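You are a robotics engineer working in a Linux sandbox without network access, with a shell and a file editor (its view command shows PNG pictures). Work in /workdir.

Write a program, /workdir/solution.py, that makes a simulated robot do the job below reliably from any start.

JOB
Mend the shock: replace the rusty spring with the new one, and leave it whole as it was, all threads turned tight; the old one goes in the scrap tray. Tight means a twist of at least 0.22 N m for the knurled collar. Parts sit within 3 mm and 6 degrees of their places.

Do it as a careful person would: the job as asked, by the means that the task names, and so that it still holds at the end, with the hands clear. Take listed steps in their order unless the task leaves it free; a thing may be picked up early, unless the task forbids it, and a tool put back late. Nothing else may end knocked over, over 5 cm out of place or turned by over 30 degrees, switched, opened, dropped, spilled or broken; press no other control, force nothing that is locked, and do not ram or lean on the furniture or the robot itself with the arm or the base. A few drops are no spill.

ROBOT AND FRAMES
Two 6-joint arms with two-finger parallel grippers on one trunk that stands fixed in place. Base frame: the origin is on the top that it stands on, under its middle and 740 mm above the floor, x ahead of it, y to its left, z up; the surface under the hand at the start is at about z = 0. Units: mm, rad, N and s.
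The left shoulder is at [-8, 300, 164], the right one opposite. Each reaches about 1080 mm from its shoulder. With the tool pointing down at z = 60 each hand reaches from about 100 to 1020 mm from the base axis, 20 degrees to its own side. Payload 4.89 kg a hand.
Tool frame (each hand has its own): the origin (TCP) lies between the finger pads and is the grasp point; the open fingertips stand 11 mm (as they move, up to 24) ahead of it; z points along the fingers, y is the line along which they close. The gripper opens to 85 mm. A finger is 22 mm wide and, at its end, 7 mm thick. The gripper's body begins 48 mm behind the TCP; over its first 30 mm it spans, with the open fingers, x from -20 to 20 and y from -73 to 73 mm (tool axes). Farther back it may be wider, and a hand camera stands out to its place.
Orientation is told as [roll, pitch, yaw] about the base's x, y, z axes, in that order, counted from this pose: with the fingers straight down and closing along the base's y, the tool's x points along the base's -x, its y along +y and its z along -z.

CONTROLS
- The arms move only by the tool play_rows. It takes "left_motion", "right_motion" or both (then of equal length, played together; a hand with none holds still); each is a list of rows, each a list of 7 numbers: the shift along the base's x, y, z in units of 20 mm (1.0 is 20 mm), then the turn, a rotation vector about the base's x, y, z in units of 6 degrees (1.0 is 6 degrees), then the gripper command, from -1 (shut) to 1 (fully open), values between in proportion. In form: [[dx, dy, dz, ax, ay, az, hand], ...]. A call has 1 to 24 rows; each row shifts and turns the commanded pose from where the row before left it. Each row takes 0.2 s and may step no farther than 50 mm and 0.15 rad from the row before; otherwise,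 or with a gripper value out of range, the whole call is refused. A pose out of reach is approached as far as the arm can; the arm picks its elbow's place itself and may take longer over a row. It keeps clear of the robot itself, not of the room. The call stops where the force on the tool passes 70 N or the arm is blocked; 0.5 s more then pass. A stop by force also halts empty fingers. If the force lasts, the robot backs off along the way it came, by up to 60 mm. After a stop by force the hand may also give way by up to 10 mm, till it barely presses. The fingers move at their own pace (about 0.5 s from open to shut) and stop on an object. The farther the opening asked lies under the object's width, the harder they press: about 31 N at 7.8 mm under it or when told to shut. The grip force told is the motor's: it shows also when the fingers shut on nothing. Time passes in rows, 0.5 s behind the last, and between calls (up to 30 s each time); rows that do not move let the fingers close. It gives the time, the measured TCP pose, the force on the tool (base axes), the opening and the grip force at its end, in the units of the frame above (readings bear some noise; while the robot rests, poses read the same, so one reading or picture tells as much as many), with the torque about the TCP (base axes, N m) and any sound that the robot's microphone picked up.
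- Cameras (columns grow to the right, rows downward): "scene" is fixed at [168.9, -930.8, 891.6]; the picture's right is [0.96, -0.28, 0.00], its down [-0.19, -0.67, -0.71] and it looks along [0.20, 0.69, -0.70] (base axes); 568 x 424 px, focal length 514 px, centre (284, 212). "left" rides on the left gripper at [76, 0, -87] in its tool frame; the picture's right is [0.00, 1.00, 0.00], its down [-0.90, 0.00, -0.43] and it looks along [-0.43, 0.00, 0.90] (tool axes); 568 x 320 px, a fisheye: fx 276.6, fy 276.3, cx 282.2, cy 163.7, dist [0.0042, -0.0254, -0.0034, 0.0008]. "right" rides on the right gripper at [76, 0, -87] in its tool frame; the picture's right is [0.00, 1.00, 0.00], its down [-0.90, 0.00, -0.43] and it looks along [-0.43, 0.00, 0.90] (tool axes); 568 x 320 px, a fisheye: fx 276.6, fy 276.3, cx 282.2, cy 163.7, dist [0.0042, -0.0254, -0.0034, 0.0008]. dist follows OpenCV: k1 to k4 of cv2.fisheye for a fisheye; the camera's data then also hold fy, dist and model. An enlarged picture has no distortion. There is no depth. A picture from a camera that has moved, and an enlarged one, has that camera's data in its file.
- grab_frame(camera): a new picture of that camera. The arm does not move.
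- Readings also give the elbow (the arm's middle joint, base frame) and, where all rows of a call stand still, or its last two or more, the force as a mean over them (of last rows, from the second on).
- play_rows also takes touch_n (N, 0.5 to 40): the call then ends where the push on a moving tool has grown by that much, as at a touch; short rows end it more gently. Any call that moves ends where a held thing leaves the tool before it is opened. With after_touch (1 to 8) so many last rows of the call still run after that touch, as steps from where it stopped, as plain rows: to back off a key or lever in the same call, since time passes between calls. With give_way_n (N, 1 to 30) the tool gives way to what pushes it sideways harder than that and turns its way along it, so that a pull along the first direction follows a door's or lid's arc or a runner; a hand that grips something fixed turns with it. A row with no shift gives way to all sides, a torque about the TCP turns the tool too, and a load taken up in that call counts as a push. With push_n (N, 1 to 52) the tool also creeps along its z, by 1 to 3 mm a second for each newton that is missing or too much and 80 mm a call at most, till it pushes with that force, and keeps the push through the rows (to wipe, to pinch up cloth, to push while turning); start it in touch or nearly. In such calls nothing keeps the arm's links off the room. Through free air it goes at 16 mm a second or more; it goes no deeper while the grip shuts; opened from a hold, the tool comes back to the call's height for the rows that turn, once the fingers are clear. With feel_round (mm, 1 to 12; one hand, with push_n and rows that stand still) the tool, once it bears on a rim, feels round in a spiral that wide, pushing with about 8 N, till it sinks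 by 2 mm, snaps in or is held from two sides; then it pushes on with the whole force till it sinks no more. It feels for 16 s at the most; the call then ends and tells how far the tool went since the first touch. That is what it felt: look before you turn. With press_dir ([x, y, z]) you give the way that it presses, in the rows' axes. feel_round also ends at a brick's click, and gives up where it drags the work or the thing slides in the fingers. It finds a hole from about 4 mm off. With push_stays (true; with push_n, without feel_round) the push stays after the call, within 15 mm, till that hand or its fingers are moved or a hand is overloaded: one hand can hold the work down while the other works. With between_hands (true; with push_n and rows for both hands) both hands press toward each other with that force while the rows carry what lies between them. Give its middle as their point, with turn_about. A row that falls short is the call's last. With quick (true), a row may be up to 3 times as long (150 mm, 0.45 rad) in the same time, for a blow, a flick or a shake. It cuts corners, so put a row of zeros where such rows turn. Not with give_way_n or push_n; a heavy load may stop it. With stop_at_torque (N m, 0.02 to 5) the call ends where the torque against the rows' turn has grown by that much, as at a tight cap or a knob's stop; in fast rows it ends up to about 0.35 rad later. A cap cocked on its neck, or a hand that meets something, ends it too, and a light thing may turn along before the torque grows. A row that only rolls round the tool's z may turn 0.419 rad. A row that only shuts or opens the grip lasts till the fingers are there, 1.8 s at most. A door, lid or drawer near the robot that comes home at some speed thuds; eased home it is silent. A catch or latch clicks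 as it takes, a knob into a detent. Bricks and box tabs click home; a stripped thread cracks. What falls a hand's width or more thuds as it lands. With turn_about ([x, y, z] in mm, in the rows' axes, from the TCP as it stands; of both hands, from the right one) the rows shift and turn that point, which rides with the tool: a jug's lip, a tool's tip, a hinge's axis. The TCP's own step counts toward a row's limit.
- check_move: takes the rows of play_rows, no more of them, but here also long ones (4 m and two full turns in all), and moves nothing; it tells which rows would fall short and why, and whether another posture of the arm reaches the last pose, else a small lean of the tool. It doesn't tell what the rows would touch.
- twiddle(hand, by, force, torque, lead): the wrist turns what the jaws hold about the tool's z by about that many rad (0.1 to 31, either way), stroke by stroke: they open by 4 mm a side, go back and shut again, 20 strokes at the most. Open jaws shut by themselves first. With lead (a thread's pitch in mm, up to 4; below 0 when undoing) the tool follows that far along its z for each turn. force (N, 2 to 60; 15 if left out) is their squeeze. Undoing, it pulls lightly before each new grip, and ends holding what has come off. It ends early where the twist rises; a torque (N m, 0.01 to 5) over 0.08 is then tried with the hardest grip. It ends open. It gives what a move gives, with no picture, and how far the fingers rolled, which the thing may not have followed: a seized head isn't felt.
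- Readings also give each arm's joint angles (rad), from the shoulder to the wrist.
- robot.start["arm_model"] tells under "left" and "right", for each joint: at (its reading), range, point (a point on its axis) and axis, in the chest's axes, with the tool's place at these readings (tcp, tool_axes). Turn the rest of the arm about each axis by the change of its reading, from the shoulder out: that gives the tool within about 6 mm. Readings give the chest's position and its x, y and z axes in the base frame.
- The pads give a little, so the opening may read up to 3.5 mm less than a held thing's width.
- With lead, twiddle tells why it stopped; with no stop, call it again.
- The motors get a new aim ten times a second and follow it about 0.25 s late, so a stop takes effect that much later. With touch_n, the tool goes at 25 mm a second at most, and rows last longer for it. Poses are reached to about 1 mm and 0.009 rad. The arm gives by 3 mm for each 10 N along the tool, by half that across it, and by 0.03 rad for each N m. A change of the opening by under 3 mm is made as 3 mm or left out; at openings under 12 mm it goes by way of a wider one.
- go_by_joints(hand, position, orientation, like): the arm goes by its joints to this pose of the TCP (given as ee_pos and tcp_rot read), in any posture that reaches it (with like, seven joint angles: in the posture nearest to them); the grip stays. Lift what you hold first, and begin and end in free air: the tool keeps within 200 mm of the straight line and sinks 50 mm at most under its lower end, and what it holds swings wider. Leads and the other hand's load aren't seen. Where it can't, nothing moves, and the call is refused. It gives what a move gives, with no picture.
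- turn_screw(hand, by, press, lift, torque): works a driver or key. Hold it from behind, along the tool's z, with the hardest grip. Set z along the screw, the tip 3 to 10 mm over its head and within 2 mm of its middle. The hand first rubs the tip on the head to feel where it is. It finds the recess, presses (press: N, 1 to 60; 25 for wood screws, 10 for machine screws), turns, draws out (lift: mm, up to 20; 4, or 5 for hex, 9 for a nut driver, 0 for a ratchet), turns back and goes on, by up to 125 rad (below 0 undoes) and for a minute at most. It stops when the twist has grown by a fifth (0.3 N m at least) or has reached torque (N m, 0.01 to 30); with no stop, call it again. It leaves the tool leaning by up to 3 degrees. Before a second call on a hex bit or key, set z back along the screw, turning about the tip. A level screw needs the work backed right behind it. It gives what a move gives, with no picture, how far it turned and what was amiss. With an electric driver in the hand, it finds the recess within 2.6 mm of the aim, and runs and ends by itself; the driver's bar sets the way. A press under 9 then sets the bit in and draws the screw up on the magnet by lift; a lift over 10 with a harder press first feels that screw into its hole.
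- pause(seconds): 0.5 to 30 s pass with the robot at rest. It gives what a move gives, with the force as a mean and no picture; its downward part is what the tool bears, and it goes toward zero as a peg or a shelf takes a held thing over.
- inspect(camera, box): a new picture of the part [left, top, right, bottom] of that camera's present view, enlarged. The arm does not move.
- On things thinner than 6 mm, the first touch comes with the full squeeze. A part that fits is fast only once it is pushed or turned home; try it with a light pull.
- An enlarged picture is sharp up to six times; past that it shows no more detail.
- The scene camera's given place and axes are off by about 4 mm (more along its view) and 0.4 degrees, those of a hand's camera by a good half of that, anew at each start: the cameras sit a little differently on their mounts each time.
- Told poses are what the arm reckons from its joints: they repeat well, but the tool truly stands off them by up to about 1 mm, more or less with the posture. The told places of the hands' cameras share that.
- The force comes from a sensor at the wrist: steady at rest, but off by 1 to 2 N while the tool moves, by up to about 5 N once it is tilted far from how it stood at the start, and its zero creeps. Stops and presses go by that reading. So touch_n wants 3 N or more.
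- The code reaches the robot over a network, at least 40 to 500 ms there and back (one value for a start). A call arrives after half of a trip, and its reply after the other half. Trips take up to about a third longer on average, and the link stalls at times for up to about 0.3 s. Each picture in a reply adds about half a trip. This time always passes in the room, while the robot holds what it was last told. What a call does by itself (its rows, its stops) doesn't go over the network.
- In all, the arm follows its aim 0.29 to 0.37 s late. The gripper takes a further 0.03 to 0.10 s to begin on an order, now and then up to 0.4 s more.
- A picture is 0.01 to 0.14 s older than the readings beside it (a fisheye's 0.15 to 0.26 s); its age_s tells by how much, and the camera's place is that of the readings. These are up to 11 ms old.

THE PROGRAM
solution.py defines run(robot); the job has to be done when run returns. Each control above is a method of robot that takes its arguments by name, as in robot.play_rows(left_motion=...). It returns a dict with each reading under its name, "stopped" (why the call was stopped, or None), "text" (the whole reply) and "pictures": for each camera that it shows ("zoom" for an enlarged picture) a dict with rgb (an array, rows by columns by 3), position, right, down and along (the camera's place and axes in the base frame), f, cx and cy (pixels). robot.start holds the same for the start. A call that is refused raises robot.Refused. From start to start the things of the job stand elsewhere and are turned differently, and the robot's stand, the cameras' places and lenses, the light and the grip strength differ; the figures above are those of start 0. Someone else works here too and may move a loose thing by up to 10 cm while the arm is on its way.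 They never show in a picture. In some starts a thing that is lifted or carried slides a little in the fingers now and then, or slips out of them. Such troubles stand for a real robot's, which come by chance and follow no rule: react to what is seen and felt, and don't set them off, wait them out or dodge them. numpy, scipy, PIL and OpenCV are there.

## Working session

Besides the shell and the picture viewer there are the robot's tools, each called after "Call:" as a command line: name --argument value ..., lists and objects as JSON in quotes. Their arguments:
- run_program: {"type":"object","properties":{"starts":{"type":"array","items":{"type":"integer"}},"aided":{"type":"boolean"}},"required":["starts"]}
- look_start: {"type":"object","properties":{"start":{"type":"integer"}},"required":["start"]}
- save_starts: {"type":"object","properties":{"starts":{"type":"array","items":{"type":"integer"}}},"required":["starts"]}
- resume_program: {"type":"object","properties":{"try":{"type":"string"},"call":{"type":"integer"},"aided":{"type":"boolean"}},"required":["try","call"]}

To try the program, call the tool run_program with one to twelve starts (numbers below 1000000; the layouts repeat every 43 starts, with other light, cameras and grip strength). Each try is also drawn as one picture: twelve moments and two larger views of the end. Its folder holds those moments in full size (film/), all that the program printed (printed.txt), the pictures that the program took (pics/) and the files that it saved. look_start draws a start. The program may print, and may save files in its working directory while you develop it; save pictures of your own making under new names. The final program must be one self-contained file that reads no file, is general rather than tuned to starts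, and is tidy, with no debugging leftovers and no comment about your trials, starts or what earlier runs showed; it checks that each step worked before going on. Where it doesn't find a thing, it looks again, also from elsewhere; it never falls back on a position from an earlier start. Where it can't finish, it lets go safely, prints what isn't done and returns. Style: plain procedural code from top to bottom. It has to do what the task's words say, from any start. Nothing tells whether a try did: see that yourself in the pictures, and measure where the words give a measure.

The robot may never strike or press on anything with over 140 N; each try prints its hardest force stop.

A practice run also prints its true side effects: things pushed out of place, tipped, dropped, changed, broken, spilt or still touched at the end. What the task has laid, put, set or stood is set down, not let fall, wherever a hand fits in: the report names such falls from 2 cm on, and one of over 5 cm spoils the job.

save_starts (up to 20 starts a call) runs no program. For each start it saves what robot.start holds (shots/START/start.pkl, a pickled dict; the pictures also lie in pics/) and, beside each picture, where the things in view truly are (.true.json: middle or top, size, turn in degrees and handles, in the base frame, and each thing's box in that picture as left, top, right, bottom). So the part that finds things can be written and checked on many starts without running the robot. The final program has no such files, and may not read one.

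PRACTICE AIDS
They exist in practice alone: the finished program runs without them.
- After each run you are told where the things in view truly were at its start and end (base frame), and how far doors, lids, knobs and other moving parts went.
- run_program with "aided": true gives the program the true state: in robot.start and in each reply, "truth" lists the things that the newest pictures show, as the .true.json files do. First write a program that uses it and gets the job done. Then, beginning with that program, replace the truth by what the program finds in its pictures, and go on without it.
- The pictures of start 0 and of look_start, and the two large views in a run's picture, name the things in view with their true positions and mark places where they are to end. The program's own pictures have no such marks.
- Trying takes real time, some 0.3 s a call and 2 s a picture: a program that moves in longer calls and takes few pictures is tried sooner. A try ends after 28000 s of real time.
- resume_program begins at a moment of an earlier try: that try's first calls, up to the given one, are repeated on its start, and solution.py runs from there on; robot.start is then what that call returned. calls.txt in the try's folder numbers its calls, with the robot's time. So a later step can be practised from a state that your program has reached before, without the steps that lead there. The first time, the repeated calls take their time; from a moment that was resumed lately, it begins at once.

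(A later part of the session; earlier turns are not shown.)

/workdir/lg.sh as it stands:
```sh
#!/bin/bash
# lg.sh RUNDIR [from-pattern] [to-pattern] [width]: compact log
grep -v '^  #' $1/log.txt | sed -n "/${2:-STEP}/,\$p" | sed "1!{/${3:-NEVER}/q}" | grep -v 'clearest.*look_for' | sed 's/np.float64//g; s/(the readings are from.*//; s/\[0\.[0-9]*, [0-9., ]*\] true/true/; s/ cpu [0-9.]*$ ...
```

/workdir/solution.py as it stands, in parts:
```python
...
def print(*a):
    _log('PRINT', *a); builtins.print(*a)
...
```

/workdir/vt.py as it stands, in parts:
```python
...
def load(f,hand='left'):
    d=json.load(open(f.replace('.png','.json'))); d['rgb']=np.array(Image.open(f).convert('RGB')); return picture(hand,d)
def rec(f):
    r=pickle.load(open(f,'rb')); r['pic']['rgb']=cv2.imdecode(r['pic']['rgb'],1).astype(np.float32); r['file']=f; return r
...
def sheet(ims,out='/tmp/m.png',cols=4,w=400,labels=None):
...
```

Call:
run_program --starts '[16,17,18,19,20,22]' --aided true

```text
start 16: the program ran to its end; ended at 947 s after 485 calls; force stops 0; side effects: shock rusty was dropped, not set down; picture: runs/027_start16/film.png
truly, at the start (base frame, mm): new spring middle [257.0, -161.0, 48.0], turned 70.0 degrees; nylon washer middle [350.0, -150.0, 155.0], turned -90.0 degrees; knurled collar middle [350.0, -150.0, 166.0], turned -90.0 degrees; eye bush middle [350.0, -139.0, 195.0], turned 90.0 degrees; eye bush middle [350.0, -161.0, 195.0], turned 90.0 degrees; rusty spring middle [350.0, -150.0, 104.0], turned -90.0 degrees; shock scrap top [430.0, 130.0, 4.0], turned -90.0 degrees; leaflet middle [657.0, -313.0, 133.0], turned -108.0 degrees; scrap tray middle [430.0, 130.0, 18.0], turned -90.0 degrees
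truly, at the end (base frame, mm): new spring middle [349.0, -151.0, 104.0], turned 91.0 degrees; nylon washer middle [349.0, -150.0, 155.0], turned -120.0 degrees; knurled collar middle [350.0, -150.0, 166.0], turned -175.0 degrees; eye bush middle [350.0, -139.0, 195.0], turned 180.0 degrees; eye bush middle [350.0, -161.0, 195.0], turned 180.0 degrees; rusty spring middle [402.0, 184.0, 28.0], turned -166.0 degrees; shock scrap top [429.0, 136.0, 4.0], turned -91.0 degrees
Trying to put the rusty spring in the scrap tray: the rusty spring slipped out of the fingers.
Trying to put the rusty spring in the scrap tray: the fingers met something on their way down.
Trying to fit the new spring: the new spring slipped out of the fingers.
Trying to fit the new spring: the new spring is no longer where it was.
The shock is mended and the rusty spring is in the scrap tray.

start 17: the program ran to its end; ended at 943 s after 522 calls; force stops 0; side effects: shock rusty was dropped, not set down; picture: runs/027_start17/film.png
truly, at the start (base frame, mm): new spring middle [493.0, -125.0, 48.0], turned -158.0 degrees; nylon washer middle [350.0, -50.0, 155.0], turned -90.0 degrees; knurled collar middle [350.0, -50.0, 166.0], turned -90.0 degrees; eye bush middle [350.0, -39.0, 195.0], turned 90.0 degrees; eye bush middle [350.0, -61.0, 195.0], turned 90.0 degrees; rusty spring middle [350.0, -50.0, 104.0], turned -90.0 degrees; shock scrap top [430.0, 230.0, 4.0], turned -90.0 degrees; scrap tray middle [430.0, 230.0, 18.0], turned -90.0 degrees; leaflet middle [692.0, -211.0, 133.0], turned -93.0 degrees
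truly, at the end (base frame, mm): new spring middle [351.0, -50.0, 104.0], turned 85.0 degrees; nylon washer middle [350.0, -50.0, 155.0], turned -60.0 degrees; knurled collar middle [350.0, -50.0, 166.0], turned -149.0 degrees; eye bush middle [350.0, -39.0, 195.0], turned 180.0 degrees; eye bush middle [350.0, -61.0, 195.0], turned 180.0 degrees; rusty spring middle [403.0, 228.0, 28.0], turned -170.0 degrees; shock scrap top [425.0, 230.0, 4.0], turned -89.0 degrees
Trying to put the rusty spring in the scrap tray: the rusty spring slipped out of the fingers.
Trying to put the rusty spring in the scrap tray: the fingers met something on their way down.
Trying to fit the new spring: the new spring slipped out of the fingers.
The shock is mended and the rusty spring is in the scrap tray.

start 18: the program ran to its end; ended at 564 s after 340 calls; force stops 0; side effects: shock scrap tipped; shock scrap was pushed out of place; picture: runs/027_start18/film.png
truly, at the start (base frame, mm): new spring middle [267.0, -91.0, 48.0], turned 108.0 degrees; nylon washer middle [350.0, 0.0, 155.0], turned -90.0 degrees; knurled collar middle [350.0, 0.0, 166.0], turned -90.0 degrees; eye bush middle [350.0, 11.0, 195.0], turned 90.0 degrees; eye bush middle [350.0, -11.0, 195.0], turned 90.0 degrees; rusty spring middle [350.0, 0.0, 104.0], turned -90.0 degrees; shock scrap top [430.0, 280.0, 4.0], turned -90.0 degrees; leaflet middle [641.0, -163.0, 133.0], turned -97.0 degrees
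truly, at the end (base frame, mm): new spring middle [267.0, -91.0, 48.0], turned 108.0 degrees; nylon washer middle [468.0, 76.0, 5.0], turned -104.0 degrees; knurled collar middle [288.0, 208.0, 6.0], turned 92.0 degrees; eye bush middle [214.0, 62.0, 10.0], turned 45.0 degrees; eye bush middle [273.0, 125.0, 10.0], turned 60.0 degrees; shock scrap top [403.0, -181.0, 43.0], turned -92.0 degrees
Trying to put the rusty spring in the scrap tray: the rusty spring slipped out of the fingers.
Trying to put the rusty spring in the scrap tray: the rusty spring met something on its way down.
While making safe: the rusty spring met something on its way down.
While making safe: the rusty spring met something on its way down.
While making safe: the rusty spring met something on its way down.
While making safe: the rusty spring met something on its way down.
Trying to put the rusty spring in the scrap tray: the rusty spring was not found.
Trying to put the rusty spring in the scrap tray: the rusty spring was not found.
Trying to put the rusty spring in the scrap tray: the rusty spring was not found.
Trying to put the rusty spring in the scrap tray: the rusty spring was not found.
Not done: put the rusty spring in the scrap tray; fit the new spring; fit the washer; screw the collar tight; push in the first bush; push in the second bush; squeeze the bushes home; see that the rusty spring is still in the tray.

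start 19: the program ran to its end; ended at 759 s after 416 calls; force stops 0; side effects: shock scrap tipped; shock scrap was pushed out of place; shock rusty was dropped, not set down; picture: runs/027_start19/film.png
truly, at the start (base frame, mm): new spring middle [194.0, -213.0, 48.0], turned 79.0 degrees; nylon washer middle [350.0, -150.0, 155.0], turned -90.0 degrees; knurled collar middle [350.0, -150.0, 166.0], turned -90.0 degrees; eye bush middle [350.0, -139.0, 195.0], turned 90.0 degrees; eye bush middle [350.0, -161.0, 195.0], turned 90.0 degrees; rusty spring middle [350.0, -150.0, 104.0], turned -90.0 degrees; shock scrap top [430.0, 130.0, 4.0], turned -90.0 degrees; leaflet middle [585.0, -412.0, 133.0], turned -111.0 degrees; scrap tray middle [430.0, 130.0, 18.0], turned -90.0 degrees
truly, at the end (base frame, mm): new spring middle [190.0, -269.0, 48.0], turned 71.0 degrees; nylon washer middle [208.0, 27.0, 5.0], turned -135.0 degrees; knurled collar middle [484.0, -80.0, 6.0], turned 62.0 degrees; eye bush middle [299.0, -10.0, 10.0], turned 44.0 degrees; eye bush middle [226.0, -65.0, 10.0], turned -150.0 degrees; rusty spring middle [271.0, 162.0, 51.0], turned 26.0 degrees; scrap tray middle [256.0, 196.0, 80.0], turned 53.0 degrees
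Trying to put the rusty spring in the scrap tray: the rusty spring slipped out of the fingers.
Trying to put the rusty spring in the scrap tray: the rusty spring met something on its way down.
While making safe: the rusty spring met something on its way down.
While making safe: the rusty spring met something on its way down.
While making safe: the rusty spring met something on its way down.
While making safe: the rusty spring met something on its way down.
Trying to put the rusty spring in the scrap tray: the scrap tray was not found.
Trying to put the rusty spring in the scrap tray: the rusty spring was not found.
Trying to put the rusty spring in the scrap tray: the rusty spring was not found.
Trying to put the rusty spring in the scrap tray: the rusty spring was not found.
Not done: put the rusty spring in the scrap tray; fit the new spring; fit the washer; screw the collar tight; push in the first bush; push in the second bush; squeeze the bushes home; see that the rusty spring is still in the tray.

start 20: the program ran to its end; ended at 573 s after 317 calls; force stops 0; side effects: none; picture: runs/027_start20/film.png
truly, at the start (base frame, mm): new spring middle [429.0, -183.0, 48.0], turned 162.0 degrees; nylon washer middle [350.0, -50.0, 155.0], turned -90.0 degrees; knurled collar middle [350.0, -50.0, 166.0], turned -90.0 degrees; eye bush middle [350.0, -39.0, 195.0], turned 90.0 degrees; eye bush middle [350.0, -61.0, 195.0], turned 90.0 degrees; rusty spring middle [350.0, -50.0, 104.0], turned -90.0 degrees; shock scrap top [430.0, 230.0, 4.0], turned -90.0 degrees; leaflet middle [648.0, -205.0, 133.0], turned -74.0 degrees; scrap tray middle [430.0, 230.0, 18.0], turned -90.0 degrees
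truly, at the end (base frame, mm): new spring middle [544.0, -262.0, 24.0], turned 19.0 degrees; nylon washer middle [284.0, 120.0, 5.0], turned -120.0 degrees; knurled collar middle [449.0, 63.0, 6.0], turned 77.0 degrees; eye bush middle [206.0, -89.0, 10.0], turned 30.0 degrees; eye bush middle [233.0, 41.0, 10.0], turned 45.0 degrees; rusty spring middle [423.0, 228.0, 52.0], turned 158.0 degrees; shock scrap top [421.0, 228.0, 4.0], turned -92.0 degrees
Trying to take off the collar: the collar slipped out of the fingers.
Trying to put the rusty spring in the scrap tray: the rusty spring slipped out of the fingers.
Trying to fit the new spring: the new spring slipped out of the fingers.
Trying to fit the new spring: there is no room to work with the new spring.
Trying to fit the new spring: there is no room to work with the new spring.
Trying to fit the new spring: there is no room to work with the new spring.
Trying to fit the new spring: there is no room to work with the new spring.
Trying to fit the new spring: there is no room to work with the new spring.
Not done: fit the new spring; fit the washer; screw the collar tight; push in the first bush; push in the second bush; squeeze the bushes home; see that the rusty spring is still in the tray.

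start 22: the program ran to its end; ended at 762 s after 426 calls; force stops 0; side effects: shock scrap was pushed out of place; shock scrap is still touched; shock scrap was dropped, not set down; picture: runs/027_start22/film.png
truly, at the start (base frame, mm): new spring middle [238.0, -382.0, 48.0], turned 147.0 degrees; nylon washer middle [350.0, -150.0, 155.0], turned -90.0 degrees; knurled collar middle [350.0, -150.0, 166.0], turned -90.0 degrees; eye bush middle [350.0, -139.0, 195.0], turned 90.0 degrees; eye bush middle [350.0, -161.0, 195.0], turned 90.0 degrees; rusty spring middle [350.0, -150.0, 104.0], turned -90.0 degrees; shock scrap top [430.0, 130.0, 4.0], turned -90.0 degrees; scrap tray middle [430.0, 130.0, 18.0], turned -90.0 degrees
truly, at the end (base frame, mm): new spring middle [238.0, -382.0, 48.0], turned 147.0 degrees; nylon washer middle [208.0, -23.0, 5.0], turned -150.0 degrees; knurled collar middle [480.0, -73.0, 6.0], turned 69.0 degrees; eye bush middle [301.0, -11.0, 10.0], turned -135.0 degrees; eye bush middle [206.0, -118.0, 10.0], turned -150.0 degrees; rusty spring middle [400.0, -18.0, 48.0], turned 15.0 degrees; shock scrap top [101.0, 44.0, 30.0], turned 22.0 degrees
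Trying to put the rusty spring in the scrap tray: the rusty spring slipped out of the fingers.
Trying to put the rusty spring in the scrap tray: the rusty spring met something on its way down.
While making safe: the rusty spring met something on its way down.
While making safe: the rusty spring met something on its way down.
While making safe: the rusty spring met something on its way down.
While making safe: the rusty spring met something on its way down.
Trying to put the rusty spring in the scrap tray: there is no room to work with the rusty spring.
Trying to put the rusty spring in the scrap tray: there is no room to work with the rusty spring.
Trying to put the rusty spring in the scrap tray: there is no room to work with the rusty spring.
Trying to put the rusty spring in the scrap tray: there is no room to work with the rusty spring.
Not done: put the rusty spring in the scrap tray; fit the new spring; fit the washer; screw the collar tight; push in the first bush; push in the second bush; squeeze the bushes home; see that the rusty spring is still in the tray.
```

```bash
cd /workdir && for f in $(grep -l 'rusty spring slipped' runs/0[01]*/log.txt runs/02[0-4]*/log.txt); do echo == $f; grep -B2 -A40 -m1 'rusty spring slipped' $f | grep -v 'clearest' | awk 'NR<=3 || /true/' | head -6 | cut -c1-260; done; ls runs/027_start18
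```

```text
== runs/019_start4/log.txt
  #169 291.4 l [349.5, -49.8, 173.1] [0.0, -0.002, -0.003] F [0.2, 0.1, -2.6] Tz 0.0 w 48.8 30.0 
  #170 293.9 l [349.2, -49.5, 296.2] [-0.004, -0.005, -0.003] F [0.5, -0.5, -0.1] Tz -0.01 w 0.0 21.9 stopped in row 9 (left hand): the held thing left the tool; the commanded pose is now the measured one
PRINT Trying to put the rusty spring in the scrap tray: the rusty spring slipped out of the fingers.
* look_on_shock rusty spring [347.8, -50.5, 109.5] ax [0.014, 0.015, 1.0] ph -119 [0.57, 0.57, 0.54] true [([350.0, -50.0, 104.0], -96.0, 0)] cpu 0.4
* tray_in [432.0, 230.0, 0.0] true [([430.0, 230.0, 18.0], -90.0, 0)] cpu 0.0
* check_hold rusty spring inhand [0.2, -0.0, 57.2] ax [0.011, 0.024, -1.0] ph -124 world [431.4, 227.8, 272.9] [0.51, 0.45, 0.45, 0.47, 0.37] true [([432.0, 228.0, 265.0], -21.0, 0)] cpu 0.4
== runs/020_start0/log.txt
  #188 331.3 l [430.2, 129.6, 167.0] [0.0, -0.002, -0.265] F [0.2, 0.4, -2.0] Tz -0.01 w 49.0 30.9 
  #189 332.6 l [430.5, 129.2, 271.2] [-0.002, -0.003, -0.265] F [-0.1, -0.3, -0.4] Tz -0.03 w 0.0 24.6 stopped in row 4 (left hand): the held thing left the tool; the commanded pose is now the measured one
PRINT Trying to put the rusty spring in the scrap tray: the rusty spring slipped out of the fingers.
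* fit_resting look_for rusty spring [359.1, 53.6, 47.5] ax [0.0, 0.0, 1.0] ph 59 0.26 [0.22, 0.27, 0.22, 0.26, 0.24, 0.24, 0.23, 0.23] true [([378.0, 69.0, 45.0], -69.0, 65)] cpu 1.8
* fit_resting look_for rusty spring [403.2, 79.2, 24.4] ax [0.557, 0.831, -0.0] ph -33 0.25 [0.25, 0.27, 0.25, 0.27, 0.23, 0.25, 0.22, 0.21] true [([378.0, 69.0, 45.0], -69.0, 65)] cpu 1.8
* fit_resting look_for rusty spring [388.6, 65.3, 24.4] ax [0.724, 0.69, -0.0] ph -46 0.32 [0.32, 0.29, 0.25, 0.33, 0.25, 0.32, 0.28, 0.34] true [([378.0, 69.0, 45.0], -69.0, 65)] cpu 1.8
== runs/021_start26/log.txt
  #189 358.3 l [430.3, 427.9, 167.0] [0.002, -0.002, 0.262] F [-0.4, 0.2, -3.0] Tz 0.02 w 48.8 38.6 
  #190 360.1 l [430.3, 428.0, 324.5] [-0.003, -0.004, 0.262] F [-0.9, -0.3, -1.1] Tz 0.01 w 0.0 31.6 heard: thud | stopped in row 5 (left hand): the held thing left the tool; the commanded pose is now the measured one
PRINT Trying to put the rusty spring in the scrap tray: the rusty spring slipped out of the fingers.
* fit_resting look_for rusty spring [406.2, 509.3, 28.4] ax [-0.079, 0.995, -0.056] ph 5 0.75 [0.36, 0.74, 0.45, 0.75, 0.24, 0.32, 0.29, 0.29] true [([406.0, 510.0, 27.0], -175.0, 93)] cpu 2.3
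* fit_resting look_for rusty spring [406.1, 509.5, 28.5] ax [-0.077, 0.996, -0.055] ph 5 0.84 [0.53, 0.84, 0.54, 0.84, 0.38, 0.84, 0.34, 0.64] true [([406.0, 510.0, 27.0], -175.0, 93)] cpu 2.1
* tray_in [435.9, 430.7, 0.0] true [([435.0, 432.0, 18.0], -95.0, 0)] cpu 0.0
== runs/021_start8/log.txt
  #276 447.7 l [429.3, 132.2, 167.4] [0.0, 0.0, -0.262] F [0.4, 0.0, -2.4] Tz -0.01 w 48.8 34.7 
  #277 449.2 l [429.2, 132.4, 316.3] [0.002, -0.003, -0.262] F [0.9, -0.4, 0.5] Tz -0.01 w 0.0 27.6 heard: thud | stopped in row 5 (left hand): the held thing left the tool; the commanded pose is now the measured one
PRINT Trying to put the rusty spring in the scrap tray: the rusty spring slipped out of the fingers.
* fit_resting look_for rusty spring [477.3, 62.4, 43.1] ax [0.511, -0.805, 0.301] ph 132 0.86 [0.33, 0.84, 0.85, 0.86, 0.86, 0.32, 0.36, 0.32] true [([478.0, 60.0, 42.0], -37.0, 72)] cpu 0.7
* fit_resting look_for rusty spring [477.7, 62.0, 42.6] ax [-0.513, 0.803, -0.304] ph -28 0.90 [0.34, 0.3, 0.38, 0.4, 0.36, 0.57, 0.89, 0.9] true [([478.0, 60.0, 42.0], -37.0, 72)] cpu 0.7
* tray_in [452.0, 92.0, 0.0] true [([452.0, 91.0, 18.0], -92.0, 0)] cpu 0.0
calls.txt
film
film.png
log.txt
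maps.pkl
pics
printed.txt
solution.py
view_0014.pkl
view_0017.pkl
view_0020.pkl
view_0023.pkl
view_0026.pkl
view_0029.pkl
view_0040.pkl
view_0057.pkl
view_0115.pkl
view_0132.pkl
view_0143.pkl
view_0167.pkl
view_0172.pkl
view_0182.pkl
view_0186.pkl
view_0192.pkl
view_0195.pkl
view_0201.pkl
view_0204.pkl
view_0210.pkl
view_0213.pkl
view_0219.pkl
view_0222.pkl
view_0254.pkl
view_0266.pkl
view_0279.pkl
view_0291.pkl
view_0312.pkl
view_0325.pkl
view_0337.pkl
```

```bash
cd /workdir && for s in 16 17 18 19 20 22; do echo == $s; ./lg.sh runs/027_start$s 'FORCED DROP rusty' 'precheck' 170 | tail -4; done; echo; for s in 16 17 20; do ./lg.sh runs/027_start$s 'FORCED DROP new' 'precheck' 170 | head -14; done
```

```text
== 16
* colour_guesses rusty spring [[404,180,0],[400,120,0],[400,240,0]]
* fit rusty spring [401.7,183.1,29.5] ax [0.233,-0.972,-0] ph -166 0.80 true [([402,184,28],-166,90)]
* clearest rusty spring left [407.8,157.5,39.8] yaw -76 pitch 0.55 crowd 39 from take_from_bench
* precheck [0.5,-0.7,0] [0.89]
== 17
* fit rusty spring [402.7,227.3,28.8] ax [0.175,-0.985,0.001] ph -170 0.71 true [([403,228,28],-170,90)]
* fit rusty spring [401.7,228.1,28.9] ax [0.172,-0.985,-0.001] ph -169 0.89 true [([403,228,28],-170,90)]
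* clearest rusty spring left [406.2,202.2,39.1] yaw -80 pitch 0.55 crowd 46 from take_from_bench
* precheck [1,-0.3,0] [0.92]
== 18
* colour_guesses rusty spring [[380,252,0],[760,384,0],[384,312,0],[356,196,0]]
* fit rusty spring [381.5,261.5,29.7] ax [-0.092,-0.996,0.001] ph 174 0.79 true [([382,262,28],175,90)]
* clearest rusty spring left [379.1,235.4,39.9] yaw -95 pitch 0.55 crowd 4 from take_from_bench
* precheck [-0,-0.4,0] [0.87]
== 19
* colour_guesses rusty spring [[464,104,0],[468,164,0]]
* fit rusty spring [465.3,114.1,29.1] ax [-0.023,-1,-0.002] ph 0 0.82 true [([466,114,28],-2,90)]
* clearest rusty spring left [466,142.7,37.5] yaw 88 pitch 0.80 crowd 19 from take_from_bench
* precheck [0,1,0] [0.94]
== 20
* fit rusty spring [440.1,240.7,30] ax [0.394,-0.919,0.004] ph 24 0.82 true [([441,240,28],23,90)]
* fit rusty spring [440.4,240.4,30.3] ax [0.392,-0.92,0.004] ph 25 0.87 true [([441,240,28],23,90)]
* clearest rusty spring left [430.1,264.6,40.5] yaw -246 pitch 0.55 crowd 10 from take_from_bench
* precheck [-0.1,0.2,0] [0.9]
== 22
* fit rusty spring [401,164.8,29.3] ax [0.089,-0.996,0.005] ph -176 0.82 true [([401,165,28],-175,90)]
* fit rusty spring [400.8,164.9,29.1] ax [0.09,-0.996,0.005] ph -176 0.86 true [([401,165,28],-175,90)]
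* clearest rusty spring left [398.4,191.1,39.2] yaw -264 pitch 0.55 crowd 22 from take_from_bench
* precheck [0.6,-0.1,0] [0.93]

!!! FORCED DROP new spring [336.4,-151.9,344.9]
PRINT Trying to fit the new spring: the new spring slipped out of the fingers.
* look_for_perched new spring None [] true [([36,-147,24],-91,90)]
* look_on_shock new spring None true [([36,-147,24],-91,90)]
* colour_guesses new spring [[60,-148,0],[632,-300,0]]
* fit new spring [36.7,-147.6,25.5] ax [-1,0.02,0.007] ph 88 0.81 true [([36,-147,24],-91,90)]
* fit new spring [36.5,-147.2,25.8] ax [-1,0.018,-0] ph 88 0.93 true [([36,-147,24],-91,90)]
* fit new spring [36.5,-147,25.8] ax [-1,0.017,-0] ph 89 0.90 true [([36,-147,24],-91,90)]
* clearest new spring left [65.1,-147.5,34.1] yaw 0 pitch 0.80 crowd 0 from take_from_bench
* precheck [0.9,-0.5,0] [0.92]
!!! FORCED DROP new spring [367.8,-58.9,345.1]
PRINT Trying to fit the new spring: the new spring slipped out of the fingers.
* look_for_perched new spring None [] true [([412,-86,48],-142,128)]
* look_on_shock new spring None true [([412,-86,48],-142,128)]
* colour_guesses new spring [[432,-96,0],[380,-64,0],[656,-200,0],[376,-124,0]]
* fit new spring [411.7,-85.3,48.1] ax [-0.694,0.366,0.62] ph -137 0.87 true [([412,-86,48],-142,128)]
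* fit new spring [408.1,-84.7,44.1] ax [-0.785,0.389,0.483] ph -135 0.44 true [([412,-86,48],-142,128)]
* fit new spring [409.1,-84.5,46.4] ax [-0.731,0.451,0.512] ph -89 0.47 true [([412,-86,48],-142,128)]
* fit new spring [410.7,-85.2,49.2] ax [-0.692,0.365,0.623] ph -144 0.94 true [([412,-86,48],-142,128)]
* fit new spring [408,-85.1,41] ax [0.783,-0.378,-0.494] ph 89 0.45 true [([412,-86,48],-142,128)]
* fit new spring [409.5,-83.8,46] ax [0.73,-0.45,-0.515] ph 94 0.50 true [([412,-86,48],-142,128)]
* fit new spring [410.8,-84.8,48.9] ax [-0.691,0.365,0.623] ph -139 0.95 true [([412,-86,48],-142,128)]
* clearest new spring right [430.2,-95,46.7] yaw -27 pitch 0.55 crowd 44 from take_from_bench
* precheck [0,-1.2,0] [0.89]
```

```bash
cd /workdir && grep -A14 -m1 'rusty spring slipped' runs/021_start26/log.txt | cut -c1-140; grep STEP runs/021_start26/log.txt | sed -n 7,10p; sed -n '186,200p' runs/021_start26/calls.txt | cut -c1-120; cp solution.py /tmp/sol_keep.py; printf 'def run(robot):\n    robot.pause(seconds=2)\n' > solution.py
```

```text
PRINT Trying to put the rusty spring in the scrap tray: the rusty spring slipped out of the fingers.
  #191 361.2 l [430.4, 428.1, 324.6] [-0.003, -0.002, 0.262] F [-0.9, -0.2, -1.2] Tz 0.01 w 0.0 31.7 
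  #192 363.0 l [429.9, 427.7, 449.6] [-0.003, -0.002, 0.262] F [-1.3, -0.3, -0.2] Tz 0.02 w 0.0 32.0 
  #193 364.9 l [439.8, 299.7, 450.3] [0.0, 0.295, -0.004] F [-0.4, -0.3, 0.0] Tz -0.02 w 0.0 31.6 
  #194 grab_frame left
  #195 367.5 l [239.7, 120.4, 449.7] [0.0, 0.295, -0.002] F [-0.4, -0.8, 0.0] Tz -0.03 w 0.0 31.1 
  #196 grab_frame left
  #197 370.2 l [439.8, -19.8, 449.4] [-0.002, 0.297, -0.002] F [-0.3, 0.3, -0.5] Tz 0.0 w 0.0 32.1 
  #198 grab_frame left
  #199 373.0 l [239.8, -240.0, 449.6] [0.0, 0.295, -0.002] F [0.1, 0.5, -0.4] Tz 0.0 w 0.0 31.8 
  #200 grab_frame left
* colour_guesses rusty spring [[408.0, 492.0, 0.0], [768.0, 528.0, 0.0], [820.0, 560.0, 0.0], [400.0, 432.0, 0.0]] cpu 0.2
* clearest rusty spring left [408.0, 492.0, 165.0] yaw 30 pitch 0.00 crowd 0 from look_for cpu 0.1
  #201 378.4 l [406.3, 491.3, 345.9] [-0.005, 0.002, 0.521] F [-1.2, -1.1, 0.0] Tz 0.03 w 85.2 0.1 
  #202 380.9 l [407.5, 491.6, 165.9] [-0.002, 0.0, 0.522] F [-0.9, -0.2, -1.1] Tz 0.04 w 85.2 0.1 
STEP lift off the washer call 120 t 242.2
STEP see how the rusty spring is turned call 137 t 274.3
STEP put the rusty spring in the scrap tray call 141 t 280.4
STEP take the hands clear call 404 t 740.4
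186 353.0 s play_rows
187 355.2 s play_rows
188 356.8 s play_rows
189 358.3 s play_rows
190 360.1 s play_rows
191 361.2 s play_rows
192 363.0 s play_rows
193 364.9 s play_rows
194 365.1 s grab_frame
195 367.5 s play_rows
196 367.8 s grab_frame
197 370.2 s play_rows
198 370.4 s grab_frame
199 373.0 s play_rows
200 373.3 s grab_frame
```

Call:
resume_program --try "021_start26" --call 196 --aided true

```text
start 26: the program ran to its end; ended at 371 s after 1 calls; force stops 0; side effects: shock rusty was dropped, not set down; picture: runs/028_start26/film.png
truly, at the start (base frame, mm): new spring middle [395.0, 282.0, 48.0], turned -175.0 degrees; nylon washer middle [350.0, 150.0, 155.0], turned -90.0 degrees; knurled collar middle [350.0, 150.0, 166.0], turned -90.0 degrees; eye bush middle [350.0, 161.0, 195.0], turned 90.0 degrees; eye bush middle [350.0, 139.0, 195.0], turned 90.0 degrees; rusty spring middle [350.0, 150.0, 104.0], turned -90.0 degrees; shock scrap top [430.0, 430.0, 4.0], turned -90.0 degrees; scrap tray middle [430.0, 430.0, 18.0], turned -90.0 degrees
truly, at the end (base frame, mm): new spring middle [395.0, 282.0, 48.0], turned -175.0 degrees; nylon washer middle [452.0, -52.0, 5.0], turned -128.0 degrees; knurled collar middle [537.0, 232.0, 6.0], turned 80.0 degrees; eye bush middle [207.0, 98.0, 10.0], turned -135.0 degrees; eye bush middle [228.0, 5.0, 10.0], turned 45.0 degrees; rusty spring middle [406.0, 510.0, 27.0], turned -175.0 degrees; shock scrap top [435.0, 432.0, 4.0], turned -95.0 degrees
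```

```bash
cd /workdir && cp /tmp/sol_keep.py solution.py && cat > /tmp/d.py <<'E'
exec(open('vt.py').read())
ims=[];labs=[]
for run,name in (('runs/027_start18','rusty spring'),('runs/027_start19','rusty spring'),('runs/027_start22','rusty spring'),('runs/027_start16','rusty spring'),('runs/027_start20','new spring')):
    k=0
    for f in sorted(glob.glob(run+'/view_*.pkl'))[::(-1 if name=='new spring' else 1)]:
        r=pickle.load(open(f,'rb'))
        if r['caller'] in('look_for','take_from_bench') and r['locals'].get('name')==name and (name=='new spring' or r['caller']=='take_from_bench'):
            r=rec(f); ims.append(r['pic']['rgb']*1.2); labs.append(f[9:-4]); k+=1
            print(f,[(t['name'],t['centre'],t['yaw'],t.get('size')) for t in r['truth'] if t['name'] in (name,'scrap tray','leaflet')])
            if k>=(4 if name=='new spring' else 1): break
sheet([np.clip(i,0,255) for i in ims],cols=4,w=400,labels=labs)
E
python3 /tmp/d.py
```

```text
runs/027_start18/view_0172.pkl [('rusty spring', [382.0, 262.0, 28.0], 175.0, [52.0, 52.0, 97.0]), ('scrap tray', [415.0, 282.0, 18.0], -91.0, [160.0, 130.0, 35.0])]
runs/027_start19/view_0167.pkl [('rusty spring', [466.0, 114.0, 28.0], -2.0, [52.0, 52.0, 97.0]), ('scrap tray', [432.0, 133.0, 18.0], -91.0, [160.0, 130.0, 35.0])]
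runs/027_start22/view_0175.pkl [('rusty spring', [401.0, 165.0, 28.0], -175.0, [52.0, 52.0, 97.0]), ('scrap tray', [429.0, 138.0, 18.0], -91.0, [160.0, 130.0, 35.0])]
runs/027_start16/view_0169.pkl [('rusty spring', [402.0, 184.0, 28.0], -166.0, [52.0, 52.0, 97.0]), ('scrap tray', [429.0, 136.0, 18.0], -91.0, [160.0, 130.0, 35.0])]
runs/027_start20/view_0313.pkl [('new spring', [544.0, -262.0, 24.0], 19.0, [52.0, 52.0, 97.0]), ('leaflet', [649.0, -205.0, 133.0], -74.0, [420.0, 193.0, 265.0])]
runs/027_start20/view_0311.pkl [('new spring', [544.0, -262.0, 24.0], 19.0, [52.0, 52.0, 97.0]), ('leaflet', [649.0, -205.0, 133.0], -74.0, [420.0, 193.0, 265.0])]
runs/027_start20/view_0305.pkl [('new spring', [544.0, -262.0, 24.0], 19.0, [52.0, 52.0, 97.0]), ('leaflet', [649.0, -205.0, 133.0], -74.0, [420.0, 193.0, 265.0])]
runs/027_start20/view_0303.pkl [('new spring', [544.0, -262.0, 24.0], 19.0, [52.0, 52.0, 97.0]), ('leaflet', [649.0, -205.0, 133.0], -74.0, [420.0, 193.0, 265.0])]
```

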